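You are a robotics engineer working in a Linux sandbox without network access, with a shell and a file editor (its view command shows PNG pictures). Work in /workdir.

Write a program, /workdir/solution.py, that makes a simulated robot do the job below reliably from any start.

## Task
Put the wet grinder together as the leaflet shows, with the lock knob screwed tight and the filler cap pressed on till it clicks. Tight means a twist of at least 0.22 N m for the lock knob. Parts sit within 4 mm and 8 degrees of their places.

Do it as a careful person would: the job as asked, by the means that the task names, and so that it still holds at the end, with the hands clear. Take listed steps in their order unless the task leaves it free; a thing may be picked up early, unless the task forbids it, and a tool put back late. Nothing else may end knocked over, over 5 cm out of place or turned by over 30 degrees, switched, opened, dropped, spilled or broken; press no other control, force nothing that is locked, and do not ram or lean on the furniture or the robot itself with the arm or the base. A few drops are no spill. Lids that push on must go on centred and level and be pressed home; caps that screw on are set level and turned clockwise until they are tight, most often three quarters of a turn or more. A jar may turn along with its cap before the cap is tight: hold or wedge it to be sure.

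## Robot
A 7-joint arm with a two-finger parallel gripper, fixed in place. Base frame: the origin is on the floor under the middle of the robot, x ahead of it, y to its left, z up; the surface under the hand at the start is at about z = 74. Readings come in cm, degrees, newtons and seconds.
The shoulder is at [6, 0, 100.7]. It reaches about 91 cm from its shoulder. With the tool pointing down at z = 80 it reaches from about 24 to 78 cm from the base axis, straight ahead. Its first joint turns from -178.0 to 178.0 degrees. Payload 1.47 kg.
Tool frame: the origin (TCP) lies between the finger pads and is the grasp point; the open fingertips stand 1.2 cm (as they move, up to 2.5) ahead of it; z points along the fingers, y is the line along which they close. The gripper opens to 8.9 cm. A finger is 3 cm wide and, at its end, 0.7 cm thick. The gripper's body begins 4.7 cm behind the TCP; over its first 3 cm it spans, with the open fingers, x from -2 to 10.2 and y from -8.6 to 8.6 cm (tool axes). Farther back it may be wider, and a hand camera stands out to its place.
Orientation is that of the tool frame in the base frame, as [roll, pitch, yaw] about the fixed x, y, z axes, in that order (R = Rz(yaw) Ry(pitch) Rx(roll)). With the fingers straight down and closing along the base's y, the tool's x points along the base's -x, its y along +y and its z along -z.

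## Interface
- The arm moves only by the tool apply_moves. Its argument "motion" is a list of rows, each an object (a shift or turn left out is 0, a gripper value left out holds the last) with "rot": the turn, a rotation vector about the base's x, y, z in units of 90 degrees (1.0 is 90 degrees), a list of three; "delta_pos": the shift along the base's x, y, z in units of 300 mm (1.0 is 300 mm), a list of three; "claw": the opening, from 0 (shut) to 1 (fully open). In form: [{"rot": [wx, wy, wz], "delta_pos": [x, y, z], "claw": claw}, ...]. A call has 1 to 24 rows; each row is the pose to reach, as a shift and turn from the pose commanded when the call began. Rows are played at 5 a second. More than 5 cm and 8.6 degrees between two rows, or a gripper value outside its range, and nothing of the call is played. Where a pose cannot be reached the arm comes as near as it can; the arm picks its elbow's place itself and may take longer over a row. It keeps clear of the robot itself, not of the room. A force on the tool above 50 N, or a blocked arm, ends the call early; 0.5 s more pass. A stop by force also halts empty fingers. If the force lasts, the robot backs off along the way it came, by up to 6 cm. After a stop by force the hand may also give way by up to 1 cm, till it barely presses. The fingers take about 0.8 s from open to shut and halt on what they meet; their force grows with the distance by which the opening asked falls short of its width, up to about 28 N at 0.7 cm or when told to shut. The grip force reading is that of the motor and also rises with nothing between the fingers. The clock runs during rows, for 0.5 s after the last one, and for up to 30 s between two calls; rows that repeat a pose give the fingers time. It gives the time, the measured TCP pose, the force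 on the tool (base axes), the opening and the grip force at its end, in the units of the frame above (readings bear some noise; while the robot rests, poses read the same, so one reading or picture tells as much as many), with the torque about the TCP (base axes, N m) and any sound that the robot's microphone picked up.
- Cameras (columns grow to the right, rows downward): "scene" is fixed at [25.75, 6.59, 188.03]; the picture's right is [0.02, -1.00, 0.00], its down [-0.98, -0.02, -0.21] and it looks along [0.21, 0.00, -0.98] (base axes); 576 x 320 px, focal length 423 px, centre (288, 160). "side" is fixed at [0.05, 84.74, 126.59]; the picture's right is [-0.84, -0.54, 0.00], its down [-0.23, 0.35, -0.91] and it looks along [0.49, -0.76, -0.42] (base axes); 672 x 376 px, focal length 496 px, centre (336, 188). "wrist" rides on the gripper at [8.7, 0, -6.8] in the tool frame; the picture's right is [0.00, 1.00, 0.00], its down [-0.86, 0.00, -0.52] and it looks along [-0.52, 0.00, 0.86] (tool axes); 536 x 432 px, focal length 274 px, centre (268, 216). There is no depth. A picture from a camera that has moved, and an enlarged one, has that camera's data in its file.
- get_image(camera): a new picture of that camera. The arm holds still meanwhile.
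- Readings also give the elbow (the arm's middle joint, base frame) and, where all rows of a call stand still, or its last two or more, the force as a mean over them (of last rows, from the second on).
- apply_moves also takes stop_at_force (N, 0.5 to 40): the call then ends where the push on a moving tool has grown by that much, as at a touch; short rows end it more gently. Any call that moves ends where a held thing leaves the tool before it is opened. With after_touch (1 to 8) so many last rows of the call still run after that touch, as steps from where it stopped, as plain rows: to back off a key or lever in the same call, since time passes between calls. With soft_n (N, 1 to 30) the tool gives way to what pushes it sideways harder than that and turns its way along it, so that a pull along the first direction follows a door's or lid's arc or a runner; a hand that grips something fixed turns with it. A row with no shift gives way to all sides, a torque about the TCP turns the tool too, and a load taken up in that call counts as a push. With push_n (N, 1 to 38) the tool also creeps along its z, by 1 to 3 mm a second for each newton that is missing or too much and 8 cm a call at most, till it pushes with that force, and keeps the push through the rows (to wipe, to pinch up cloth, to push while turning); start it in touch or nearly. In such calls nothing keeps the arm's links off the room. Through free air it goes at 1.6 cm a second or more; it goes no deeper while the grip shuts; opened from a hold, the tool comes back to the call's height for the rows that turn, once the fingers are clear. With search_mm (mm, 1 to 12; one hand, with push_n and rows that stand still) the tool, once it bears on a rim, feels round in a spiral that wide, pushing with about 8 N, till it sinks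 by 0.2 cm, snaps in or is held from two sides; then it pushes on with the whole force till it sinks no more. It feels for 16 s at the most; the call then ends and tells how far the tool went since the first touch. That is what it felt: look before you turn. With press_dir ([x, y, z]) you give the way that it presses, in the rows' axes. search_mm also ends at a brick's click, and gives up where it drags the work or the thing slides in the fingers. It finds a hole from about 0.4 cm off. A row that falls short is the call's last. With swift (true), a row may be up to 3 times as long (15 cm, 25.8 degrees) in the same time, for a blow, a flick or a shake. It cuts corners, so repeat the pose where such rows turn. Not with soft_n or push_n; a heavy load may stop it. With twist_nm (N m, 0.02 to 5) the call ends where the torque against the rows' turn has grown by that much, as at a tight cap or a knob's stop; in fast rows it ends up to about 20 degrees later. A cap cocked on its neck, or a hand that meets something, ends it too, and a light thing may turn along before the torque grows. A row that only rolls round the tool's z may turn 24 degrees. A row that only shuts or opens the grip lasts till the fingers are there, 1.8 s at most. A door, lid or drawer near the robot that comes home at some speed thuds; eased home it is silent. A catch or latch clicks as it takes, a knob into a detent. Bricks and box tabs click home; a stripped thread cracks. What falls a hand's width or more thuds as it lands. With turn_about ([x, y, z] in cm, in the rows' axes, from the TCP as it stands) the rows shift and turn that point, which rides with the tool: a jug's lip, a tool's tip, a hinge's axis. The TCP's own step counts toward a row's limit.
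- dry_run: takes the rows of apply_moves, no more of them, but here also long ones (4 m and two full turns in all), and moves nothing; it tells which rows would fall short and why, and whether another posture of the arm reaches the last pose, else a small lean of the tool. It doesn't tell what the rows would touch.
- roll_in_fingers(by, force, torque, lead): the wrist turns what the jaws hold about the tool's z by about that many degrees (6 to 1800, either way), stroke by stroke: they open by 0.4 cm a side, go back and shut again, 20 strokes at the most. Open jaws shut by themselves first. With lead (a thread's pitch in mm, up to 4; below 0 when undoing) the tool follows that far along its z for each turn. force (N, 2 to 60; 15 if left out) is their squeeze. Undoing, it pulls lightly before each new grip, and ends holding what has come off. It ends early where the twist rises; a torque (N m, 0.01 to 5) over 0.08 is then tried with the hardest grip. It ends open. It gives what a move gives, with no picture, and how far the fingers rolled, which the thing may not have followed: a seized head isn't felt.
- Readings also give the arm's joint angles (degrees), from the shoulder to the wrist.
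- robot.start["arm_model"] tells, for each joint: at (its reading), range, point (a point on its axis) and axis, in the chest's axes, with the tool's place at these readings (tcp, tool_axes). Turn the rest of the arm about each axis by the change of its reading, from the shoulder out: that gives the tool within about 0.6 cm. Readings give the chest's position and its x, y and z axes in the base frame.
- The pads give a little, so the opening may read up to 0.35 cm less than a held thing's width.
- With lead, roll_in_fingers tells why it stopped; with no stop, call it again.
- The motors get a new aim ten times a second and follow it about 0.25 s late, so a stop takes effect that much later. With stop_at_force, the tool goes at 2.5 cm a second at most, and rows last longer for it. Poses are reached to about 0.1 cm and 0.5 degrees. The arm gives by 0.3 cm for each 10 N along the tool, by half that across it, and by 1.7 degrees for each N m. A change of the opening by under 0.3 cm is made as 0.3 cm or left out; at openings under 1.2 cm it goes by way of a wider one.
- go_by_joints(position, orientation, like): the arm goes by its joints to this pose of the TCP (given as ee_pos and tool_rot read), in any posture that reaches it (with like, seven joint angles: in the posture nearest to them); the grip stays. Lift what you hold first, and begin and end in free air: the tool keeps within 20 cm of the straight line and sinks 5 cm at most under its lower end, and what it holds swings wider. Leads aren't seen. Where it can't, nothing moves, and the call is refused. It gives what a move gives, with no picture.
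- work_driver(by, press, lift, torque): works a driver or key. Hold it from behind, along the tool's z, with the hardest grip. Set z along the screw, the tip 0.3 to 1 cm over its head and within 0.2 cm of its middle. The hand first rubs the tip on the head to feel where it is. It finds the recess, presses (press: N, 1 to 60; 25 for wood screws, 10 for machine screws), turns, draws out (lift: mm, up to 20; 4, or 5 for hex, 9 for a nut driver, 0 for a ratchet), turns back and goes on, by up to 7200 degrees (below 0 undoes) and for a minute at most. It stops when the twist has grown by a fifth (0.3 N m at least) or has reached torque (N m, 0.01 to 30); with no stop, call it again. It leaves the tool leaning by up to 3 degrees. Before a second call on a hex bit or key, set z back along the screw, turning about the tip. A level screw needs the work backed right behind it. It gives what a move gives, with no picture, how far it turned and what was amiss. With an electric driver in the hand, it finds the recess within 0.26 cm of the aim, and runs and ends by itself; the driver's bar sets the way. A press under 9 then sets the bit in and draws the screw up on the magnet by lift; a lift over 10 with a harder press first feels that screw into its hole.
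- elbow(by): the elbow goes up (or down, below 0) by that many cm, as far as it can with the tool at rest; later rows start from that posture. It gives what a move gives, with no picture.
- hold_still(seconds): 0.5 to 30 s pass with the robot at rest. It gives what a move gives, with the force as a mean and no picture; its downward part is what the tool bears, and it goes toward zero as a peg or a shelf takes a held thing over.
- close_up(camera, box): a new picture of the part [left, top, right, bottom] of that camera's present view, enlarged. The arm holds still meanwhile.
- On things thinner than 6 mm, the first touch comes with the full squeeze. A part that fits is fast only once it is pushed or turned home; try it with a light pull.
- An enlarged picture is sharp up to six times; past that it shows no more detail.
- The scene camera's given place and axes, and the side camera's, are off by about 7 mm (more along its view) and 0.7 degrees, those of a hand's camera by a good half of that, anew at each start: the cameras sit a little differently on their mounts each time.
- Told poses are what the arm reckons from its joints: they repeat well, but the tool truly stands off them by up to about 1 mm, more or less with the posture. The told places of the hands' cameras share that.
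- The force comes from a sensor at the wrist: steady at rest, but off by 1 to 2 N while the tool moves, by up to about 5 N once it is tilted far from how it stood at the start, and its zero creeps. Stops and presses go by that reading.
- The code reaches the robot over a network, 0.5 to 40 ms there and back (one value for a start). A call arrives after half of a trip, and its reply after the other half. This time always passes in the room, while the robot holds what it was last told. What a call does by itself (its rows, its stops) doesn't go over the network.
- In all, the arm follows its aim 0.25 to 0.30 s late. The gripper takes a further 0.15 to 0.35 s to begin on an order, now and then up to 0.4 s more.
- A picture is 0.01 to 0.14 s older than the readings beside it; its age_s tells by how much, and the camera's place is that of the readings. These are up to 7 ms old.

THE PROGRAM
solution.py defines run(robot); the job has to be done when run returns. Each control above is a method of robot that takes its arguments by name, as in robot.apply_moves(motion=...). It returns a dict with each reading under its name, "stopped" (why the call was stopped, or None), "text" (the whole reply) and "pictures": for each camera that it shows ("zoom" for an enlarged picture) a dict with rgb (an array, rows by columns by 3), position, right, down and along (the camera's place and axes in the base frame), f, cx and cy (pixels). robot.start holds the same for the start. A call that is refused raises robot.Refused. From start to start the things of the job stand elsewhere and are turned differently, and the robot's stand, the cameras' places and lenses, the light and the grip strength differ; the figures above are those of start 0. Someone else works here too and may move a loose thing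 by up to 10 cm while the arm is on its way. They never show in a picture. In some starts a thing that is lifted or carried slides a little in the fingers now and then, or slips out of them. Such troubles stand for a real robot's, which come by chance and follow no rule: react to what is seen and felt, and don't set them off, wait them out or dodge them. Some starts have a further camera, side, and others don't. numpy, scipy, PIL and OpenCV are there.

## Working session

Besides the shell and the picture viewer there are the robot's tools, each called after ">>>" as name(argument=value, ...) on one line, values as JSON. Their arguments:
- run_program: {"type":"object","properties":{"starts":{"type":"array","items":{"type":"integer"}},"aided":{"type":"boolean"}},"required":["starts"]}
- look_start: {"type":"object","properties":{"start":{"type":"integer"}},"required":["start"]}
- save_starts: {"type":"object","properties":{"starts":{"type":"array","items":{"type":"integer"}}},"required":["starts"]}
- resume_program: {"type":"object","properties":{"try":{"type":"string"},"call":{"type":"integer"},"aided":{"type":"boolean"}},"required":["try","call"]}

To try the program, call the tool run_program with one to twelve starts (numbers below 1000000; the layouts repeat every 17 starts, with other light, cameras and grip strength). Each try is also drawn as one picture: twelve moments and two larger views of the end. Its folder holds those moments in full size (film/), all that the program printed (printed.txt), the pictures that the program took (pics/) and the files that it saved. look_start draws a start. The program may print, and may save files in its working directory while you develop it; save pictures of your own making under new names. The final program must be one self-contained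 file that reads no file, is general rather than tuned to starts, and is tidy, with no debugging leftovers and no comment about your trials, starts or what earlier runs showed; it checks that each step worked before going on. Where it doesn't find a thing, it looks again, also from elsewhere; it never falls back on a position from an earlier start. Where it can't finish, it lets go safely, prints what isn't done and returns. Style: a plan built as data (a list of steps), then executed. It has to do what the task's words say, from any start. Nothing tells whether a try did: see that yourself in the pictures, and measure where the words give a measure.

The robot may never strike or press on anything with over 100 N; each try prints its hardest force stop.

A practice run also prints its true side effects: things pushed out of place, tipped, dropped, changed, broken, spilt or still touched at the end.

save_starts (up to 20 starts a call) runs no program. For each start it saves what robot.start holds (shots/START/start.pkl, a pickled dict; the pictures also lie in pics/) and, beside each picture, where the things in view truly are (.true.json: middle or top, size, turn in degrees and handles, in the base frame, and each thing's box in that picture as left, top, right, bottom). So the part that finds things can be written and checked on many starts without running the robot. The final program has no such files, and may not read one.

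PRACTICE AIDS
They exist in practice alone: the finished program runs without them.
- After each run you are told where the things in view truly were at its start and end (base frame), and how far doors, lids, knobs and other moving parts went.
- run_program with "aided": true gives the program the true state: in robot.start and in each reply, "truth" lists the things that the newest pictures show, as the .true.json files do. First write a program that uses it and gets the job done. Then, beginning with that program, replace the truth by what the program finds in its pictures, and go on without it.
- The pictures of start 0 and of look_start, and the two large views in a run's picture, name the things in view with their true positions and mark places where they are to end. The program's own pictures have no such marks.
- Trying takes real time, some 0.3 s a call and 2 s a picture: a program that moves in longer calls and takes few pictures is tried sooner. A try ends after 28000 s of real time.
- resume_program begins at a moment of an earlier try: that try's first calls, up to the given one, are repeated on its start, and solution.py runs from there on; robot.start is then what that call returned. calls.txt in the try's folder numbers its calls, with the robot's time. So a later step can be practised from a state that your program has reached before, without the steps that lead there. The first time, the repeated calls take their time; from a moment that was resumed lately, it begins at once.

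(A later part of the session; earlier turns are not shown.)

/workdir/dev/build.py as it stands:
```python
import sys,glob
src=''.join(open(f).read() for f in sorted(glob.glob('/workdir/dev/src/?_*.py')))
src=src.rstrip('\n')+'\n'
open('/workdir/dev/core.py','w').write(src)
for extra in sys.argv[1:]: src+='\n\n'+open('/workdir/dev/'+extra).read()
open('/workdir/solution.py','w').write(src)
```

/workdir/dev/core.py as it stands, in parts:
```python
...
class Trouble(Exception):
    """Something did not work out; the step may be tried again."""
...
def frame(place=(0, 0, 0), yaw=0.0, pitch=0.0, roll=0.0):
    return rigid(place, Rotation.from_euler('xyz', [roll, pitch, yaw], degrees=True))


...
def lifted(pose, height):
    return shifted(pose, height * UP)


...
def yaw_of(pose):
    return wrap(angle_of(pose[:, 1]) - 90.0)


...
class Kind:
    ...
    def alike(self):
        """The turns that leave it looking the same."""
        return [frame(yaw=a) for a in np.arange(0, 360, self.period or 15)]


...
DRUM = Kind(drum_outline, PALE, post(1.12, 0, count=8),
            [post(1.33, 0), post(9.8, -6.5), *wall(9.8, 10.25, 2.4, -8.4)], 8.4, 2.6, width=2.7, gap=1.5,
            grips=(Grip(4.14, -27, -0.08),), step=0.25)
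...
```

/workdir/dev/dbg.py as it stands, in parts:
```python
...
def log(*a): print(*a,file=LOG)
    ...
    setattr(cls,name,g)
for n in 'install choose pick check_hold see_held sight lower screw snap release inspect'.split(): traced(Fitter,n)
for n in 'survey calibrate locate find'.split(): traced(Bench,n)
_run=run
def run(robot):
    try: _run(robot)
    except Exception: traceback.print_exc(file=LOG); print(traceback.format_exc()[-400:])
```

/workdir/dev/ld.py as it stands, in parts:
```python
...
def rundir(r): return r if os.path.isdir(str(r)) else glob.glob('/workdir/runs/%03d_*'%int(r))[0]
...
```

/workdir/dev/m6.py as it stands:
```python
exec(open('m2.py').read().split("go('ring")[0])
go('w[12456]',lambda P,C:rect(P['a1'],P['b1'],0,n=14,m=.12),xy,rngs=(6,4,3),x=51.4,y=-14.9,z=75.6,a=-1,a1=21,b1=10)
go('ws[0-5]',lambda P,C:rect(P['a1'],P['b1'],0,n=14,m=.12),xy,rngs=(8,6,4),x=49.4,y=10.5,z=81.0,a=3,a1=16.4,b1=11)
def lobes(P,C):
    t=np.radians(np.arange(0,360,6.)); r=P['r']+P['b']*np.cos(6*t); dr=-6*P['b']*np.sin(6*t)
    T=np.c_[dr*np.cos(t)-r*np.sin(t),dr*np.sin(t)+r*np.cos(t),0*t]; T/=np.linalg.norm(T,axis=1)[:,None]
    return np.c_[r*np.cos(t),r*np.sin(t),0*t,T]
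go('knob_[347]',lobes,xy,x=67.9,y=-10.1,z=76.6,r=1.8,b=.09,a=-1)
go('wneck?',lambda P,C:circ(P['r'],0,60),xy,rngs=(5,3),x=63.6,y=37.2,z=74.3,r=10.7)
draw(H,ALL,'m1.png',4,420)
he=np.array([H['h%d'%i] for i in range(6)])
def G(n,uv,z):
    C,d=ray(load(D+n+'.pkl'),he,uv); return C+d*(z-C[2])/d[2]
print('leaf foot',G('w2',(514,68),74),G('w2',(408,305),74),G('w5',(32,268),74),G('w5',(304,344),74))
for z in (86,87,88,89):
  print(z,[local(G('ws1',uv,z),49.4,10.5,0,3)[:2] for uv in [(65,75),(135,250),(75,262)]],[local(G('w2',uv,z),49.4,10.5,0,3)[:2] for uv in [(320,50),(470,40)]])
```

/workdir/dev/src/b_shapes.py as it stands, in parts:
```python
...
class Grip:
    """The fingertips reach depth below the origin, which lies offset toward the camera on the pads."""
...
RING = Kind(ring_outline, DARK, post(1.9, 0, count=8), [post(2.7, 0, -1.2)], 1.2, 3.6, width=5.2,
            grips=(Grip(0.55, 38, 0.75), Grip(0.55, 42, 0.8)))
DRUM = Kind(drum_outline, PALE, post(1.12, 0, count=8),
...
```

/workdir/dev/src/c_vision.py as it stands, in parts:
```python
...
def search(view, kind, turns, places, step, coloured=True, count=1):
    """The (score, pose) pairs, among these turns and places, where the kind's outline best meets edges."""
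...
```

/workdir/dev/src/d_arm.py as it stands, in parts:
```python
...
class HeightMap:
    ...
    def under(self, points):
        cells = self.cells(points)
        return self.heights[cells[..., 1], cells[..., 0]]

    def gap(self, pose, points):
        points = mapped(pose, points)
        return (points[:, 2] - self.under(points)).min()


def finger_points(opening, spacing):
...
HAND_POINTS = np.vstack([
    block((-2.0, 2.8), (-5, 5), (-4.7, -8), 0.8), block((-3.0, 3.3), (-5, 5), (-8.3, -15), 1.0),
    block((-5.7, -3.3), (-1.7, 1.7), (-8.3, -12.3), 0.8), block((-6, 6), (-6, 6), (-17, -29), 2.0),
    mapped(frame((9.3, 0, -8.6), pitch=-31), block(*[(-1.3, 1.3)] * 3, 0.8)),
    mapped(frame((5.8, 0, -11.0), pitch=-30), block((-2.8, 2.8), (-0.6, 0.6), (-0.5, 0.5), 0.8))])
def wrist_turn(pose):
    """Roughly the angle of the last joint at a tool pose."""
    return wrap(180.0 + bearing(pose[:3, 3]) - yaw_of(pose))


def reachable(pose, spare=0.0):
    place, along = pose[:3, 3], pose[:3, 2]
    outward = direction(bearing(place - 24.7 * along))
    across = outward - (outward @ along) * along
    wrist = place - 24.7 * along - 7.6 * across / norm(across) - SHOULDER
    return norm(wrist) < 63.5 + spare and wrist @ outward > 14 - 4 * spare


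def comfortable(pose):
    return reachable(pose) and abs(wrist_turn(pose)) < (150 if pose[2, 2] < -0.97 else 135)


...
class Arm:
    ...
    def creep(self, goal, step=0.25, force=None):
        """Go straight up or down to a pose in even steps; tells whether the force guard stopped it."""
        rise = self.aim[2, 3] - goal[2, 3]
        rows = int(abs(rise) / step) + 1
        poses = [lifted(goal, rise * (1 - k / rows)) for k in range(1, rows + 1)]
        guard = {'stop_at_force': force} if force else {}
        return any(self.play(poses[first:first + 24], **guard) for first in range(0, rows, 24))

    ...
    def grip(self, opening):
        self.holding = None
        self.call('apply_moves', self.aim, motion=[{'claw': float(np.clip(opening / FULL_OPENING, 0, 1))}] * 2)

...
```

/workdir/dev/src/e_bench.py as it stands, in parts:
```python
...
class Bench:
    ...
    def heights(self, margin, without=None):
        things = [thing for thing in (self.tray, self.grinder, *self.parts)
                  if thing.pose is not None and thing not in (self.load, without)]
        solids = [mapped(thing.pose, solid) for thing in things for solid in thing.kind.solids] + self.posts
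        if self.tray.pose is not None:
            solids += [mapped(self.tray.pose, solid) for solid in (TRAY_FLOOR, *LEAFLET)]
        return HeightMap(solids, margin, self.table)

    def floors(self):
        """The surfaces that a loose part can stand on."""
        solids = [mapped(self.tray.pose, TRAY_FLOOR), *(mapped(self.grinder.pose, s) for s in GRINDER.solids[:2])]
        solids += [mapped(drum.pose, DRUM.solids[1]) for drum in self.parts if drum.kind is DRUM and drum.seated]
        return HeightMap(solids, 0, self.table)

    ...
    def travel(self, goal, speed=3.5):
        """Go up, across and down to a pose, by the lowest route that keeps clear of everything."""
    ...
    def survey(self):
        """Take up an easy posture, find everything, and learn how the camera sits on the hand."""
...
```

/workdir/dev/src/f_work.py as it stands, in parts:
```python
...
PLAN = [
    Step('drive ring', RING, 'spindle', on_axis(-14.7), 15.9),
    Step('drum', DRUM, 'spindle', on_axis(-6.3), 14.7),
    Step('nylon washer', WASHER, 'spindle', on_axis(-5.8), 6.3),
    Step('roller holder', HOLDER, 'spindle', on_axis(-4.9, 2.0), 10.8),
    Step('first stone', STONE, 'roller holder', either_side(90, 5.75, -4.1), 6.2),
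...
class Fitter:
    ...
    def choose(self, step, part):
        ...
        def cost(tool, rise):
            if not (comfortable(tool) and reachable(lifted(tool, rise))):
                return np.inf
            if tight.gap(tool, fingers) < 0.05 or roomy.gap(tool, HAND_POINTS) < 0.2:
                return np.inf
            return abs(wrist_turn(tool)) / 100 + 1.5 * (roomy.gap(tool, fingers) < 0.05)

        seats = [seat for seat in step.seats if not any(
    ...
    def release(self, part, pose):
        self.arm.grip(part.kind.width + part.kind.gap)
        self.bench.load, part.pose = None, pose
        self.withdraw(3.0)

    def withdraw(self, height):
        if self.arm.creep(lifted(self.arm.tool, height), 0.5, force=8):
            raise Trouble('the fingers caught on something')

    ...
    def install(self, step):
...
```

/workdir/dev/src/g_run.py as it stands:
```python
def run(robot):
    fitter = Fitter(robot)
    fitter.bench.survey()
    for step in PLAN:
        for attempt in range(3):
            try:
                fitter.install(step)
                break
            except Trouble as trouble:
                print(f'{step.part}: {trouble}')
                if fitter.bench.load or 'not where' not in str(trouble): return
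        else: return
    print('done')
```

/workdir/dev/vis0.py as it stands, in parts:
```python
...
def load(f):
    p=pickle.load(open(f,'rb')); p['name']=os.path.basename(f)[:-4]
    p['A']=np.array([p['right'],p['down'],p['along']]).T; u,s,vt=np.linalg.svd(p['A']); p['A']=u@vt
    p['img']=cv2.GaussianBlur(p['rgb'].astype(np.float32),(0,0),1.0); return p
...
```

>>> run_program(starts=[0])

```text
start 0: the program ran to its end; ended at 80 s after 41 calls; force stops 0; side effects: none; picture: runs/033_start0/film.png
truly, at the start (base frame, cm): wet grinder middle [49.3, 10.5, 85.6], turned -87.0 degrees; drive ring middle [60.3, -9.5, 75.0], turned -91.0 degrees; grinder drum middle [39.8, 37.6, 79.4], turned -88.0 degrees; nylon washer middle [60.2, -21.0, 75.4], turned -91.0 degrees; roller holder middle [51.3, -10.9, 77.3], turned -91.0 degrees; roller stone middle [36.3, -9.6, 78.2], turned -91.0 degrees; batter wiper middle [43.3, -10.0, 77.7], turned 179.0 degrees; roller stone middle [36.2, -18.9, 78.2], turned -91.0 degrees; batter wiper middle [43.2, -18.0, 77.7], turned 179.0 degrees; pressure plate middle [51.7, -20.1, 75.2], turned -91.0 degrees; steel spring middle [59.8, -15.8, 75.3], turned -91.0 degrees; drum lid middle [63.5, 37.2, 77.9], turned -94.0 degrees; lock knob middle [67.8, -10.1, 75.5], turned -91.0 degrees; filler cap middle [67.4, -19.6, 75.1], turned -91.0 degrees; teal tray middle [51.3, -14.9, 76.7], turned -91.0 degrees
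truly, at the end (base frame, cm): wet grinder middle [49.3, 10.5, 85.6], turned -87.0 degrees; drive ring middle [60.3, -9.5, 75.0], turned -90.0 degrees; grinder drum middle [39.8, 37.6, 79.4], turned -88.0 degrees; nylon washer middle [60.2, -21.0, 75.4], turned -91.0 degrees; roller holder middle [51.3, -10.9, 77.3], turned -91.0 degrees; roller stone middle [36.3, -9.6, 78.2], turned -91.0 degrees; batter wiper middle [43.3, -10.0, 77.7], turned 179.0 degrees; roller stone middle [36.2, -18.9, 78.2], turned -91.0 degrees; batter wiper middle [43.2, -18.0, 77.7], turned 179.0 degrees; pressure plate middle [51.7, -20.1, 75.2], turned -91.0 degrees; steel spring middle [59.8, -15.8, 75.3], turned -91.0 degrees; drum lid middle [63.5, 37.2, 77.9], turned -94.0 degrees; lock knob middle [67.8, -10.1, 75.5], turned -91.0 degrees; filler cap middle [67.4, -19.6, 75.1], turned -91.0 degrees; teal tray middle [51.3, -14.9, 76.7], turned -91.0 degrees; leaflet middle [85.4, -19.2, 87.3], turned -94.0 degrees
drive ring: it slipped out of the fingers
```

```bash
cd /workdir; tail -22 runs/033_start0/log.txt | cut -c1-260
```

```text
   fit PLATE [13] [ 51.79 -19.91  76.39] y-0.0 t0.0 d [0.09 0.06 0.11] q0.93
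   fit SPRING [13] [ 59.68 -15.88  75.97] y-0.0 t0.0 d [-0.03 -0.05 -0.14] q0.68
   fit KNOB [13] [ 68.11 -10.08  76.59] y59.1 t0.0 d [-0.   -0.02  0.03] q0.70
   fit CAP [13] [ 67.39 -19.6   75.67] y0.0 t0.0 d [-0.    0.03  0.03] q0.95
   fit RING [14] [60.31 -9.46 75.79] y0.0 t0.0 d [ 0.02 -0.    0.  ] q1.00
> choose drive ring drive ring calls 16 views 14
  chose 135.0 Grip(depth=0.55, pitch=38, offset=0.75, heading=0.0) -135.0
> pick drive ring calls 16 views 14
   66.0 apply 2  [54.17, -8.15, 85.73] [180.0, -18.2, -9.9] F [-0.2, 0.1, -0.3] M [-0.03, -0.06, 0.0] w 6.41 0.1 J [-9  1 -1] mean force: [-0.27, 0.02, -0.29]
   70.3 apply 19  [60.79, -10.02, 84.04] [-179.9, 38.0, -45.0] F [-0.3, 0.4, -0.3] M [-0.03, -0.02, 0.01] w 6.41 0.1 J [-6 21 24] 
   71.7 apply 4  [60.82, -10.02, 81.01] [-179.9, 38.0, -45.0] F [-0.3, 0.5, -0.2] M [-0.05, -0.03, 0.02] w 6.41 0.1 J [-6 21 23] 
   fit RING [14, 15] [60.33 -9.45 75.56] y134.4 t0.0 d [ 0.02  0.01 -0.23] q0.96
   73.1 apply 4  [60.84, -10.04, 78.96] [-179.9, 38.0, -45.5] F [-0.3, 0.4, 0.0] M [-0.04, -0.03, 0.0] w 6.41 0.1 J [-6 21 23] 
   74.0 apply 2  [60.85, -10.05, 78.53] [-179.9, 37.9, -45.5] F [-0.4, 0.5, 0.0] M [-0.05, -0.05, 0.01] w 6.41 0.1 J [-6 21 23] 
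   75.0 apply 2  [60.87, -9.96, 78.19] [-179.9, 37.9, -45.5] F [-0.3, 0.4, 0.0] M [-0.05, -0.04, 0.0] w 6.41 0.2 J [-6 21 23] 
   76.3 apply 4 {'stop_at_force': 5} [60.85, -9.98, 77.22] [-179.9, 38.0, -45.5] F [-0.3, 0.6, -0.1] M [-0.06, -0.03, 0.01] w 6.41 0.1 J [-6 21 22] 
   78.3 apply 2  [60.84, -9.99, 77.23] [-180.0, 38.0, -45.5] F [-0.1, 0.5, -0.1] M [-0.04, 0.0, 0.02] w 5.33 27.8 J [-6 21 23] mean force: [-0.21, 0.49, 0.0]
> see_held calls 24 views 15
   fit RING [16] [60.34 -9.44 75.6 ] y134.5 t0.5 d [0.02 0.01 0.04] q0.84
  HELD drive ring pick [0.44 0.   1.77] seen-held (array([-0.02, -0.02, -0.03]), array([-0.01, -0.5 ,  0.01]))
   80.4 apply 8  [60.84, -9.99, 79.76] [-179.9, 37.8, -45.5] F [-0.2, 0.4, 0.0] M [-0.04, -0.03, -0.01] w 2.84 1.8 J [-6 21 23] stopped in row 7: the held thing left the tool; the commanded pose is now the measured one
! install it slipped out of the fingers
```

```bash
cd /workdir/dev; python - <<'E'
p='src/f_work.py'; s=open(p).read()
s=s.rstrip('\n')+'''

    def recover(self):
        """Get the hand free after a mishap, leaving the part where it can be taken again."""
        bench, arm, part = self.bench, self.arm, self.bench.load
        if part and arm.holding:
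            goal = part.pose @ inv(bench.held)
            bench.travel(lifted(goal, 2.5), 2.0)
            arm.creep(lifted(goal, -0.1), 0.25, force=4)
            self.release(part, part.pose)
        elif part:
            pose = arm.tool @ bench.held
            floor = bench.floors().under(pose[:3, 3])
            self.release(part, frame((*pose[:2, 3], floor + part.kind.height), yaw_of(pose)))
        else:
            arm.grip(arm.opening + 1.0)
            self.withdraw(3.0)

    def carry_out(self, step):
        for _ in range(5):
            try:
                return self.install(step)
            except Trouble as trouble:
                print(f'{step.part}: {trouble}')
                self.recover()
        raise Trouble(f'the {step.part} could not be fitted')
'''
open(p,'w').write(s)
open('src/g_run.py','w').write('''

def run(robot):
    fitter, undone = Fitter(robot), list(PLAN)
    try:
        fitter.bench.survey()
        while undone:
            fitter.carry_out(undone[0])
            undone.pop(0)
    except Trouble as trouble:
        print(f'Giving up: {trouble}.  Not fitted: ' + ', '.join(step.part for step in undone))
''')
p='dbg.py'; s=open(p).read()
s=s.replace("for n in 'install choose","""_carry=Fitter.carry_out
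def carry_out(self,step):
    b=self.bench; k=PLAN.index(step)
    if self.things[step.part].seated: return
    pickle.dump(dict(things={n:(t.pose,t.seated) for n,t in {**self.things,'tray':b.tray,'grinder':b.grinder}.items()},lens=b.arm.lens,posts=b.posts,table=b.table,extra=getattr(self,'squeeze',None)),open('state%02d.pkl'%k,'wb'))
    log('STEP',k,step.part,'robot calls',RC[0])
    return _carry(self,step)
Fitter.carry_out=carry_out
RC=[0]
class Counting:
    def __init__(s,r): s._r=r
    def __getattr__(s,n):
        f=getattr(s._r,n)
        if n in('start','Refused'): return f
        def g(**k): RC[0]+=1; return f(**k)
        return g
for n in 'recover install choose""")
s=s.replace("try: _run(robot)","try: _run(Counting(robot))")
open(p,'w').write(s)
open('resume.py','w').write('''import sys,glob,re,subprocess
r,k=sys.argv[1],int(sys.argv[2]); d=glob.glob('/workdir/runs/%03d_*'%int(r))[0]
n=int(re.search(r'STEP %d .* robot calls (\\d+)'%k,open(d+'/log.txt').read()).group(1))
open('/workdir/dev/x_res.py','w').write("""
_S=pickle.load(open('%s/state%02d.pkl','rb')); _K=%d
_ai=Arm.__init__
def ai(self,robot):
    st=dict(robot.start); st['pictures']=robot.get_image(camera='wrist')['pictures']
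    if 'ee_pos' not in st: st.update({k:v for k,v in robot.hold_still(seconds=0.5).items() if k!='pictures'})
    robot.start=st; _ai(self,robot)
Arm.__init__=ai
def sv(self):
    self.arm.lens,self.posts,self.table=_S['lens'],_S['posts'],_S['table']
    for t in (*self.parts,self.tray,self.grinder,self.spindle): t.pose,t.seated=_S['things'][t.name]
Bench.survey=sv
"""%(d,k,k))
subprocess.run(['python','/workdir/dev/build.py','dbg.py','x_res.py']+sys.argv[3:])
print(d[9:],n, open(d+'/calls.txt').read().count('\\n'))
''')
E
python build.py dbg.py
```

```text
(no output)
```

>>> run_program(starts=[0])

```text
start 0: the program ran to its end; ended at 144 s after 84 calls; force stops 0; side effects: none; picture: runs/034_start0/film.png
truly, at the start (base frame, cm): wet grinder middle [49.3, 10.5, 85.6], turned -87.0 degrees; drive ring middle [60.3, -9.5, 75.0], turned -91.0 degrees; grinder drum middle [39.8, 37.6, 79.4], turned -88.0 degrees; nylon washer middle [60.2, -21.0, 75.4], turned -91.0 degrees; roller holder middle [51.3, -10.9, 77.3], turned -91.0 degrees; roller stone middle [36.3, -9.6, 78.2], turned -91.0 degrees; batter wiper middle [43.3, -10.0, 77.7], turned 179.0 degrees; roller stone middle [36.2, -18.9, 78.2], turned -91.0 degrees; batter wiper middle [43.2, -18.0, 77.7], turned 179.0 degrees; pressure plate middle [51.7, -20.1, 75.2], turned -91.0 degrees; steel spring middle [59.8, -15.8, 75.3], turned -91.0 degrees; drum lid middle [63.5, 37.2, 77.9], turned -94.0 degrees; lock knob middle [67.8, -10.1, 75.5], turned -91.0 degrees; filler cap middle [67.4, -19.6, 75.1], turned -91.0 degrees; teal tray middle [51.3, -14.9, 76.7], turned -91.0 degrees
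truly, at the end (base frame, cm): wet grinder middle [49.3, 10.5, 85.6], turned -87.0 degrees; drive ring middle [44.3, 10.2, 82.1], turned 6.0 degrees; grinder drum middle [39.8, 37.6, 79.4], turned -88.0 degrees; nylon washer middle [60.2, -21.0, 75.4], turned -91.0 degrees; roller holder middle [51.3, -10.9, 77.3], turned -91.0 degrees; roller stone middle [36.3, -9.6, 78.2], turned -91.0 degrees; batter wiper middle [43.3, -10.0, 77.7], turned 179.0 degrees; roller stone middle [36.2, -18.9, 78.2], turned -91.0 degrees; batter wiper middle [43.2, -18.0, 77.7], turned 179.0 degrees; pressure plate middle [51.7, -20.1, 75.2], turned -91.0 degrees; steel spring middle [59.8, -15.8, 75.3], turned -91.0 degrees; drum lid middle [63.5, 37.2, 77.9], turned -94.0 degrees; lock knob middle [67.8, -10.1, 75.5], turned -91.0 degrees; filler cap middle [67.4, -19.6, 75.1], turned -91.0 degrees
drum: there is no room to grip it
drum: there is no room to grip it
drum: there is no room to grip it
drum: there is no room to grip it
drum: there is no room to grip it
Giving up: the drum could not be fitted.  Not fitted: drum, nylon washer, roller holder, first stone, second stone, first wiper, second wiper, pressure plate, spring, lock knob, lid, filler cap
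```

```bash
cd /workdir; cat > dev/lg.sh <<'E'
#!/bin/bash
# lg.sh RUN from-pattern to-pattern
d=$(ls -d /workdir/runs/$(printf %03d $1)_*); 
sed -n "/$2/,/$3/p" $d/log.txt | grep -v '^> \(find\|see_held\)' | awk '/^> locate/{l=1} /^> choose/{l=0} !(l && /   fit/)' | sed -e 's/ mean force.*\]//' -e 's/; the commanded.*//' -e 's/the force on the tool changed by as much as was asked/FORCE/' -e "s/'stop_at_force'/sf/" -e 's/, /,/g' -e 's/ calls.*//' -e 's/apply //' | cut -c1-${4:-170}
E
chmod +x dev/lg.sh; dev/lg.sh 34 "> pick" "> recover" | head -70; head -5 runs/034_start0/calls.txt | cut -c1-150
```

```text
> pick drive ring
   67.8 2  [54.13,-8.14,85.65] [-179.9,-18.1,-10.0] F [-0.3,0.1,-0.3] M [-0.02,-0.07,-0.01] w 6.41 0.1 J [-10   2  -1]
   72.2 19  [60.89,-9.99,84.02] [180.0,38.1,-45.2] F [-0.4,0.5,-0.2] M [-0.04,-0.03,0.0] w 6.41 0.1 J [-7 22 24] 
   73.5 4  [60.85,-10.02,81.04] [-180.0,38.2,-45.2] F [-0.4,0.5,-0.1] M [-0.05,-0.04,0.01] w 6.41 0.0 J [-7 22 23] 
   fit RING [14,15] [60.32 -9.44 75.59] y135.2 t0.0 d [ 0.01  0.01 -0.21] q0.94
   74.9 4  [60.83,-10.0,78.98] [-180.0,38.2,-44.7] F [-0.4,0.5,0.1] M [-0.07,-0.06,0.01] w 6.41 0.1 J [-7 21 22] 
   75.8 2  [60.88,-10.01,78.54] [-180.0,38.2,-44.7] F [-0.3,0.5,-0.1] M [-0.05,-0.02,0.02] w 6.41 0.1 J [-6 21 22] 
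   76.8 2  [60.85,-9.95,78.15] [179.9,38.2,-44.8] F [-0.3,0.4,0.1] M [-0.05,-0.04,0.0] w 6.41 0.0 J [-6 21 22] 
   78.1 4 {sf: 5} [60.82,-9.94,77.29] [-180.0,38.2,-44.7] F [-0.3,0.6,0.0] M [-0.07,-0.04,0.02] w 6.41 0.1 J [-6 21 22] 
   80.0 2  [60.83,-9.95,77.3] [179.8,38.2,-44.8] F [-0.9,0.7,2.6] M [-0.08,-0.01,0.02] w 5.33 28.2 J [-6 21 22]
   fit RING [16] [60.34 -9.44 75.59] y135.3 t0.6 d [ 0.03  0.01 -0.  ] q0.85
  HELD drive ring pick [0.49 0.   1.79] seen-held (array([ 0.02,-0.03,-0.01]),array([ 0.04,-0.54,-0.03]))
   82.2 8  [60.8,-9.96,79.81] [179.9,38.1,-44.8] F [-0.5,0.6,-0.6] M [-0.05,-0.04,0.0] w 5.33 27.9 J [-6 21 23] 
> sight spindle
   83.6 4  [60.74,-9.92,85.77] [179.9,38.2,-44.8] F [-0.3,0.4,-0.4] M [-0.05,-0.04,0.0] w 5.33 27.6 J [-6 21 25] 
   87.9 19  [42.73,8.84,106.93] [-179.8,38.1,48.5] F [-0.3,0.3,-0.3] M [-0.02,-0.04,0.03] w 5.26 26.4 J [ 12 -17 -25] 
   fit STUD [17] [44.3  10.33 97.33] y3.3 t0.0 d [-0.   -0.03 -0.  ] q0.91
   89.3 4  [44.75,10.94,102.69] [-179.8,38.1,48.5] F [-0.5,0.3,-0.4] M [-0.04,-0.06,0.05] w 5.26 25.9 J [ 12 -17 -22] 
> check_hold
   fit RING [18] [ 44.19  10.38 100.97] y-131.6 t0.7 d [-0.07 -0.06 -0.01] q0.94
   fit RING [18] [ 44.15  10.33 100.96] y-131.6 t0.6 d [0.12 0.14 0.02] q0.94
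  SLIDE drive ring [-0.07 -0.01  0.06] [ 0.34  0.68 -0.26]
  HELD drive ring check_hold [0.49 0.   1.79] seen-held (array([ 0.02,-0.03,-0.01]),array([ 0.04,-0.54,-0.03]))
   90.9 4  [44.76,10.94,101.56] [-179.8,38.1,48.4] F [-0.3,0.3,-0.4] M [-0.04,-0.04,0.04] w 5.26 25.3 J [ 12 -17 -21] 
   91.8 2  [44.75,10.9,100.96] [-179.8,38.1,48.4] F [-0.2,0.3,-0.3] M [-0.02,-0.03,0.03] w 5.26 25.6 J [ 12 -17 -21] 
   92.8 2  [44.79,10.86,100.6] [-179.8,38.1,48.4] F [-0.6,0.0,-0.4] M [-0.01,-0.06,0.04] w 5.26 26.1 J [ 12 -17 -21] 
> lower
   98.1 24 {sf: 4} [44.8,10.83,95.82] [-179.8,38.1,48.4] F [-0.2,0.2,-0.3] M [-0.01,-0.03,0.03] w 5.26 26.1 J [ 12 -17 -19] 
   103.5 24 {sf: 4} [44.8,10.85,91.04] [-179.8,38.1,48.4] F [-0.3,0.3,-0.3] M [-0.02,-0.05,0.04] w 5.26 26.3 J [ 12 -17 -18] 
   108.8 24 {sf: 4} [44.86,10.86,86.24] [-179.8,38.1,48.4] F [-0.2,0.3,-0.3] M [-0.03,-0.03,0.03] w 5.26 25.9 J [ 11 -18 -16] 
   111.7 10 {sf: 4} [44.8,10.87,84.43] [-179.9,38.1,48.4] F [-0.3,0.4,0.5] M [-0.05,-0.05,0.04] w 5.26 25.6 J [ 11 -18 -15] stopped in row 10: FORCE
> release drive ring
   113.0 2  [44.8,10.87,84.43] [-179.9,38.1,48.4] F [-0.2,0.2,0.0] M [-0.02,-0.03,0.03] w 6.37 0.1 J [ 11 -18 -15]
   115.0 7 {sf: 8} [44.75,10.82,87.39] [-179.9,38.1,48.4] F [-0.2,0.2,-0.2] M [-0.04,-0.01,0.02] w 6.37 0.1 J [ 12 -18 -16] 
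   116.3 4  [44.77,10.84,89.95] [-179.9,38.1,48.4] F [-0.3,0.3,-0.1] M [-0.04,-0.03,0.03] w 6.37 0.0 J [ 12 -17 -17] 
> inspect drive ring
   fit RING [19] [44.27 10.26 82.67] y-131.7 t0.3 d [0.02 0.05 0.04] q0.75
STEP 1 drum robot
> install drum
> locate drum
   118.3 7  [44.74,10.85,101.98] [-179.9,38.0,48.4] F [-0.2,0.2,-0.1] M [-0.04,-0.01,0.03] w 6.37 0.0 J [ 12 -17 -22] 
   121.3 12  [35.14,33.15,101.97] [-179.9,-18.0,48.5] F [-0.2,0.2,0.1] M [-0.03,-0.03,-0.02] w 6.37 0.1 J [22 12 -9] 
   123.0 6  [35.12,33.14,92.31] [-180.0,-18.0,48.6] F [0.0,0.2,0.0] M [-0.03,0.0,-0.01] w 6.37 0.0 J [24 11 -8] 
> choose drum drum
! choose there is no room to grip it
! install there is no room to grip it
> recover
1 0.0 s get_image
2 4.4 s go_by_joints
3 6.2 s apply_moves
4 6.2 s close_up
5 9.9 s apply_moves
```

```bash
cd /workdir/dev; cat >> ld.py <<'E'
class FakeRobot:
    def __init__(s,start=0): s.start=pickle.load(open('/workdir/shots/%d/start.pkl'%start,'rb'))
def fitter(r,k):
    S=pickle.load(open(rundir(r)+'/state%02d.pkl'%k,'rb')); f=Fitter(FakeRobot()); b=f.bench
    b.arm.lens,b.posts,b.table=S['lens'],S['posts'],S['table']
    for t in (*b.parts,b.tray,b.grinder,b.spindle): t.pose,t.seated=S['things'][t.name]
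    return f
E
cat > t5.py <<'E'
from ld import *
f=fitter(34,1); b=f.bench; step=PLAN[1]; part=f.things['drum']; kind=DRUM; guide=b.spindle.pose
tight, roomy = b.heights(0.15, part), b.heights(0.5, part)
fingers = np.vstack([finger_points(kind.width + more, 0.35) for more in (0, kind.gap)])
tool=kind.tool(kind.grips[0])
for base,rise in ((part.pose,7.6),(guide@step.seats[0],17.2)):
  for turn in kind.alike()[::2]:
    t=base@turn@tool
    print(round(wrist_turn(t)),comfortable(t),reachable(lifted(t,rise)),round(float(tight.gap(t,fingers)),2),round(float(roomy.gap(t,HAND_POINTS)),2),round(float(tight.gap(t,HAND_POINTS)),2))
E
python t5.py; grep -n "27\|pitch" lib2.py m6.py | head -20
```

```text
-132 True True 3.56 9.75 9.75
-162 False True 3.56 9.75 9.75
169 False True 3.56 9.75 9.75
139 False True 3.56 9.75 9.75
110 True True 3.56 9.75 9.75
80 True True 3.56 9.75 9.75
49 True True 3.56 9.75 9.75
19 True True 3.56 9.75 9.75
-12 True True 3.56 9.75 9.75
-42 True True 3.56 9.75 9.75
-73 True True 3.56 9.75 9.75
-103 True True 3.56 9.75 9.75
-168 False True 3.59 -2.73 2.27
162 False True 3.59 -2.73 2.27
133 True True 3.59 -2.73 2.27
103 True True 3.59 -2.73 2.27
73 True True 3.59 -2.73 2.27
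43 True True 3.59 -2.73 2.27
12 True True 3.59 -2.73 2.27
-19 True True 3.59 -2.73 2.27
-49 True True 3.59 -2.73 2.27
-80 True True 3.59 -2.73 2.27
-110 True True 3.59 -2.73 2.27
-139 False True 3.59 -2.73 2.27
lib2.py:6:def down(yaw, pitch=0.0):
lib2.py:7:    return Rz(yaw)*Rot.from_euler('y', -pitch, degrees=True)*Rot.from_euler('xyz',[180,0,180],degrees=True)
lib2.py:72:def pick(a,name,top,h,pitch,w,depth,xo=0,gap=1.0,safe=103):
lib2.py:73:    top=np.array(top); R=down(h,pitch); p=top-depth*Z-R.apply([xo,0,tip(w)])
```

```bash
cd /workdir/dev; python - <<'E'
p='src/f_work.py'; s=open(p).read()
s=s.replace("""            if tight.gap(tool, fingers) < 0.05 or roomy.gap(tool, HAND_POINTS) < 0.2:
                return np.inf
            return abs(wrist_turn(tool)) / 100 + 1.5 * (roomy.gap(tool, fingers) < 0.05)
""","""            if tight.gap(tool, fingers) < 0.05 or tight.gap(tool, HAND_POINTS) < 0.3:
                return np.inf
            cramped = 1.5 * (roomy.gap(tool, fingers) < 0.05) + 5 * (roomy.gap(tool, HAND_POINTS) < 0.6)
            return abs(wrist_turn(tool)) / 100 + cramped
""")
open(p,'w').write(s)
p='src/b_shapes.py'; s=open(p).read()
s=s.replace("grips=(Grip(0.55, 38, 0.75), Grip(0.55, 42, 0.8)))","grips=(Grip(0.8, 39, 1.15),))")
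open(p,'w').write(s)
E
python resume.py 34 1; sed -n '/^6[0-9] /p' ../runs/034_start0/calls.txt | head -3
```

```text
runs/034_start0 57 84
60 123.0 s apply_moves
61 123.0 s get_image
62 123.1 s close_up
```

>>> resume_program(try="runs/034_start0", call=57)

```text
start 0: the program ran to its end; ended at 341 s after 89 calls; force stops 0; side effects: none; picture: runs/035_start0/film.png
truly, at the start (base frame, cm): wet grinder middle [49.3, 10.5, 85.6], turned -87.0 degrees; drive ring middle [60.3, -9.5, 75.0], turned -91.0 degrees; grinder drum middle [39.8, 37.6, 79.4], turned -88.0 degrees; nylon washer middle [60.2, -21.0, 75.4], turned -91.0 degrees; roller holder middle [51.3, -10.9, 77.3], turned -91.0 degrees; roller stone middle [36.3, -9.6, 78.2], turned -91.0 degrees; batter wiper middle [43.3, -10.0, 77.7], turned 179.0 degrees; roller stone middle [36.2, -18.9, 78.2], turned -91.0 degrees; batter wiper middle [43.2, -18.0, 77.7], turned 179.0 degrees; pressure plate middle [51.7, -20.1, 75.2], turned -91.0 degrees; steel spring middle [59.8, -15.8, 75.3], turned -91.0 degrees; drum lid middle [63.5, 37.2, 77.9], turned -94.0 degrees; lock knob middle [67.8, -10.1, 75.5], turned -91.0 degrees; filler cap middle [67.4, -19.6, 75.1], turned -91.0 degrees; teal tray middle [51.3, -14.9, 76.7], turned -91.0 degrees
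truly, at the end (base frame, cm): wet grinder middle [49.3, 10.5, 85.6], turned -87.0 degrees; drive ring middle [44.3, 10.2, 82.1], turned 2.0 degrees; grinder drum middle [44.4, 10.3, 88.1], turned -125.0 degrees; nylon washer middle [60.2, -21.0, 75.4], turned -91.0 degrees; roller holder middle [51.3, -10.9, 77.3], turned -91.0 degrees; roller stone middle [36.3, -9.6, 78.2], turned -91.0 degrees; batter wiper middle [43.3, -10.0, 77.7], turned 179.0 degrees; roller stone middle [36.2, -18.9, 78.2], turned -91.0 degrees; batter wiper middle [43.2, -18.0, 77.7], turned 179.0 degrees; pressure plate middle [51.7, -20.1, 75.2], turned -91.0 degrees; steel spring middle [59.8, -15.8, 75.3], turned -91.0 degrees; drum lid middle [63.5, 37.2, 77.9], turned -94.0 degrees; lock knob middle [67.8, -10.1, 75.5], turned -91.0 degrees; filler cap middle [67.4, -19.6, 75.1], turned -91.0 degrees; teal tray middle [51.3, -14.9, 76.7], turned -91.0 degrees; leaflet middle [85.4, -19.2, 87.3], turned -94.0 degrees
nylon washer: there is no room to grip it
nylon washer: there is no room to grip it
nylon washer: there is no room to grip it
nylon washer: there is no room to grip it
nylon washer: there is no room to grip it
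Giving up: the nylon washer could not be fitted.  Not fitted: nylon washer, roller holder, first stone, second stone, first wiper, second wiper, pressure plate, spring, lock knob, lid, filler cap
```

```bash
cd /workdir; dev/lg.sh 35 "> pick" "STEP 2" | head -70
```

```text
> pick drum
   124.6 2  [35.06,33.16,92.32] [180.0,-17.9,48.2] F [-0.2,0.1,-0.1] M [-0.01,-0.03,-0.01] w 4.18 0.1 J [25 11 -8]
   126.1 5  [38.97,36.83,87.63] [179.9,-26.8,44.9] F [-0.1,0.0,-0.1] M [0.0,-0.03,0.0] w 4.18 0.0 J [ 29 -10  12] 
   fit DRUM [2,3] [39.72 37.62 82.3 ] y-135.0 t0.0 d [-0.    0.01 -0.06] q1.00
   127.5 4  [38.91,36.86,85.74] [179.9,-26.8,44.9] F [0.1,0.0,-0.1] M [0.0,0.01,0.01] w 4.18 0.0 J [ 26 -22  21] 
   128.5 2  [38.98,36.87,85.21] [180.0,-26.8,44.9] F [-0.1,0.0,0.0] M [0.0,-0.02,0.0] w 4.18 0.2 J [ 24 -25  23] 
   129.4 2  [38.96,36.86,84.92] [179.9,-26.8,44.9] F [-0.1,-0.1,0.0] M [0.01,-0.01,0.0] w 4.18 0.0 J [ 23 -27  25] 
   133.1 16 {sf: 5} [38.93,36.91,80.42] [179.9,-26.8,44.9] F [0.0,0.2,0.1] M [-0.04,0.0,-0.01] w 4.18 0.1 J [  1 -52  48] 
   134.7 2  [38.94,36.87,80.41] [179.8,-26.8,45.0] F [0.5,-0.8,0.1] M [0.11,0.08,0.15] w 2.74 28.4 J [  1 -52  48]
   fit DRUM [4] [39.73 37.71 82.41] y-135.1 t0.8 d [0.03 0.07 0.11] q0.98
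  HELD drum pick [ 1.81  0.   -1.2 ] seen-held (array([ 0.11,-0.03,-0.07]),array([ 0.24,-0.78, 0.12]))
   137.7 8  [38.91,36.87,82.91] [179.9,-26.4,45.0] F [0.1,0.0,-13.3] M [-0.1,0.08,0.01] w 2.74 28.1 J [ 16 -38  34] 
   142.7 18  [38.92,36.88,105.38] [179.9,-26.2,44.9] F [0.0,0.0,-13.5] M [-0.1,0.1,0.01] w 2.59 28.0 J [25  9 -3] 
   147.6 22  [43.22,10.06,106.39] [179.8,-26.4,18.1] F [0.1,-0.1,-13.1] M [-0.04,0.15,0.01] w 2.59 27.8 J [ 6  8 -9] 
> check_hold
   fit DRUM [5] [ 44.3   10.45 108.19] y-162.0 t0.6 d [-0.01 -0.   -0.19] q0.83
   fit DRUM [5] [ 44.24  10.43 108.12] y-162.0 t1.5 d [-0.01  0.   -0.04] q0.77
  SLIDE drum [-0.1  -0.    0.16] [-0.13  0.59 -0.07]
  HELD drum check_hold [ 1.72 -0.   -1.04] seen-held (array([ 0.11,-0.03,-0.07]),array([ 0.24,-0.78, 0.12]))
   149.2 4  [43.24,10.06,105.37] [-179.6,-26.1,17.9] F [0.0,-0.2,-13.2] M [-0.03,0.15,0.01] w 2.59 27.9 J [ 5  8 -9] 
   150.1 2  [43.16,10.05,104.75] [-179.6,-26.1,17.8] F [-0.2,0.0,-13.7] M [-0.05,0.13,0.0] w 2.59 28.0 J [ 5  8 -9] 
   151.1 2  [43.33,9.94,104.48] [-179.6,-26.1,17.9] F [-0.2,-0.2,-13.4] M [-0.03,0.13,0.02] w 2.59 28.3 J [  5   8 -10] 
> lower
   157.2 24 {sf: 4} [43.36,9.94,99.58] [-179.6,-26.1,17.9] F [-0.1,-0.1,-13.2] M [-0.05,0.14,0.01] w 2.59 28.0 J [  5   9 -10] 
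   159.1 24 {sf: 4} [43.27,9.89,98.66] [-179.6,-26.1,17.9] F [-0.1,-0.1,-13.4] M [-0.03,0.11,0.01] w 2.59 27.9 J [  5   9 -10] stopped in row 7: FORCE
   171.7 2 {'push_n': 9,'search_mm': 3,'press_dir': [0,0,-1]} [43.32,9.9,90.71] [-179.8,-26.0,18.0] F [-1.8,0.8,-13.5] M [-0.05,0.14,0.03] w 2.59 27.2 J [  5  11 -12]
   172.6 8 {sf: 4} [43.28,9.9,90.49] [-179.8,-26.1,17.9] F [0.0,0.0,-13.4] M [-0.05,0.12,0.0] w 2.59 28.4 J [  5  12 -12] stopped in row 2: FORCE
   187.6 2 {'push_n': 9,'search_mm': 3,'press_dir': [0,0,-1]} [43.05,9.88,89.65] [-179.7,-27.8,16.1] F [0.8,1.1,-7.9] M [0.08,0.05,0.02] w 2.59 27.9 J [  6  12 -10] stopp
   188.8 3 {sf: 4} [43.04,9.89,89.67] [-179.6,-27.6,16.2] F [1.3,3.2,-10.4] M [0.08,0.03,0.03] w 2.59 27.6 J [  6  12 -11] stopped in row 3: FORCE
   194.0 2 {'push_n': 9,'search_mm': 3,'press_dir': [0,0,-1]} [43.05,10.0,89.67] [-179.9,-27.2,15.6] F [-0.2,-0.4,-7.7] M [-0.05,0.1,-0.03] w 2.59 28.0 J [ 8 11 -9] stopp
   195.1 3 {sf: 4} [43.04,9.99,89.68] [-179.9,-27.1,15.6] F [-0.1,-0.7,-10.8] M [-0.08,0.05,-0.03] w 2.59 28.2 J [ 8 11 -9] stopped in row 3: FORCE
   201.1 2 {'push_n': 9,'search_mm': 3,'press_dir': [0,0,-1]} [43.06,9.92,89.7] [-179.6,-26.9,14.9] F [1.9,1.9,-10.5] M [0.06,0.08,-0.01] w 2.59 28.1 J [ 8 11 -8] stopped
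   206.5 24  [43.05,9.82,98.9] [-179.8,-26.9,14.9] F [0.0,0.1,-13.6] M [-0.05,0.12,-0.01] w 2.59 27.8 J [ 7  9 -7] 
   210.8 19  [43.11,9.86,106.51] [-179.8,-26.9,14.9] F [-0.3,0.0,-13.6] M [-0.05,0.11,0.0] w 2.59 27.2 J [ 7  7 -6] 
   212.2 4  [43.33,10.0,106.52] [-179.8,-26.4,18.1] F [-0.3,0.0,-13.5] M [-0.05,0.09,0.0] w 2.59 28.6 J [ 5  8 -9] 
> check_hold
   fit DRUM [6] [ 44.35  10.39 108.19] y-161.8 t0.2 d [-0.07  0.01 -0.13] q0.21
   fit DRUM [6] [ 44.61  10.43 107.69] y-161.8 t0.7 d [-0.01 -0.02 -0.02] q0.90
  SLIDE drum [-0.1   0.02  0.65] [ 0.07 -0.02  0.03]
  HELD drum check_hold [ 1.62  0.02 -0.39] seen-held (array([ 0.11,-0.03,-0.07]),array([ 0.24,-0.78, 0.12]))
   213.8 4  [43.07,9.99,105.99] [-179.8,-26.4,18.1] F [-0.2,0.0,-13.3] M [-0.05,0.13,0.01] w 2.59 28.2 J [ 5  8 -9] 
   214.8 2  [43.09,9.95,105.42] [-179.8,-26.4,18.1] F [-0.2,-0.2,-13.4] M [-0.03,0.12,0.02] w 2.59 27.6 J [ 5  8 -9] 
   215.7 2  [43.15,9.97,105.05] [-179.8,-26.4,18.1] F [-0.1,-0.1,-13.3] M [-0.05,0.14,0.01] w 2.59 27.8 J [  5   8 -10] 
> lower
   221.0 24 {sf: 4} [43.03,9.92,100.28] [-179.8,-26.4,18.1] F [-0.1,0.0,-13.3] M [-0.05,0.14,0.0] w 2.59 27.9 J [  5   9 -10] 
   224.0 24 {sf: 4} [42.99,9.9,98.07] [-179.8,-26.4,18.1] F [0.0,-0.2,-13.5] M [-0.06,0.09,0.0] w 2.59 27.6 J [  5   9 -10] stopped in row 12: FORCE
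   245.8 2 {'push_n': 9,'search_mm': 3,'press_dir': [0,0,-1]} [43.05,9.94,90.54] [180.0,-27.9,19.3] F [3.5,-4.8,-7.8] M [-0.2,-0.07,-0.04] w 2.59 28.3 J [  3  12 -14]
   246.7 4 {sf: 4} [43.0,9.91,90.55] [180.0,-27.8,19.3] F [3.4,-3.2,-8.6] M [0.0,0.09,-0.03] w 2.59 28.2 J [  3  12 -14] stopped in row 2: FORCE
   257.9 2 {'push_n': 9,'search_mm': 3,'press_dir': [0,0,-1]} [42.98,9.83,90.58] [179.8,-28.5,17.7] F [0.1,0.4,-8.1] M [0.09,0.01,0.01] w 2.59 28.1 J [  5  11 -12] stoppe
   258.9 4 {sf: 4} [42.98,9.83,90.6] [179.9,-28.2,17.7] F [0.0,1.0,-11.2] M [0.04,0.02,0.04] w 2.59 28.1 J [  5  11 -12] stopped in row 3: FORCE
   263.9 2 {'push_n': 9,'search_mm': 3,'press_dir': [0,0,-1]} [42.96,9.93,90.62] [179.6,-28.2,17.3] F [0.6,-1.7,-7.1] M [0.01,0.07,-0.03] w 2.59 27.7 J [  6  11 -10] stop
   265.0 4 {sf: 4} [42.96,9.93,90.62] [179.6,-28.2,17.3] F [0.3,-0.6,-9.5] M [0.01,0.0,0.01] w 2.59 28.0 J [  6  11 -10] stopped in row 3: FORCE
   270.3 2 {'push_n': 9,'search_mm': 3,'press_dir': [0,0,-1]} [43.01,9.87,90.67] [179.9,-27.9,16.2] F [0.0,-0.6,-7.6] M [-0.02,0.06,-0.01] w 2.59 27.6 J [ 7 11 -9] stoppe
   275.6 24  [43.04,9.89,99.89] [179.8,-27.6,16.3] F [-0.2,-0.2,-13.9] M [-0.01,0.09,0.02] w 2.59 28.4 J [ 6  8 -7] 
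   279.8 18  [42.97,9.87,107.12] [-179.9,-27.9,16.2] F [-0.2,0.0,-13.8] M [-0.04,0.1,0.0] w 2.59 27.6 J [ 6  7 -7] 
   281.1 4  [43.13,9.96,107.15] [-179.8,-26.0,18.2] F [-0.1,0.0,-13.8] M [-0.03,0.09,0.0] w 2.59 27.7 J [ 4  7 -9] 
> check_hold
   fit DRUM [7] [ 44.41  10.43 108.42] y-161.7 t1.4 d [-0.    0.04  0.11] q0.35
   fit DRUM [7] [ 44.38  10.39 107.45] y-161.7 t5.4 d [-0.06 -0.01 -0.08] q0.96
  SLIDE drum [-0.41 -0.01  0.76] [-0.08 -4.37 -0.04]
  HELD drum check_hold [1.21 0.01 0.37] seen-held (array([ 0.12,-0.03,-0.06]),array([ 0.23,-0.78, 0.14]))
   283.0 4  [43.16,9.95,106.65] [-179.7,-30.5,18.1] F [0.0,-0.2,-14.0] M [-0.02,0.12,0.02] w 2.59 27.8 J [  4   8 -10] 
   283.9 2  [43.17,9.94,106.09] [-179.7,-30.5,18.2] F [-0.3,-0.1,-13.7] M [-0.04,0.13,0.02] w 2.59 27.9 J [  4   8 -10] 
   284.9 2  [43.15,9.93,105.78] [-179.7,-30.5,18.2] F [-0.3,-0.2,-13.7] M [-0.04,0.12,0.02] w 2.59 28.3 J [  4   8 -10] 
> lower
   290.2 24 {sf: 4} [43.06,9.94,100.93] [-179.7,-30.5,18.1] F [-0.3,-0.1,-13.7] M [-0.05,0.13,0.01] w 2.59 27.7 J [  4   9 -11] 
   292.1 24 {sf: 4} [43.11,9.97,100.23] [-179.7,-30.6,18.1] F [-0.8,0.1,-11.4] M [-0.02,0.14,0.01] w 2.59 27.9 J [  4  10 -11] stopped in row 7: FORCE
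   301.8 2 {'push_n': 9,'search_mm': 3,'press_dir': [0,0,-1]} [42.91,9.84,92.09] [179.8,-32.7,18.9] F [-0.2,-0.4,-13.7] M [-0.06,0.11,0.0] w 2.59 27.5 J [  2  12 -14]
   304.0 8 {sf: 4} [42.94,9.79,90.71] [179.9,-32.7,18.9] F [-0.2,-0.1,-13.7] M [-0.04,0.11,0.0] w 2.59 27.8 J [  1  13 -15] 
> release drum
```

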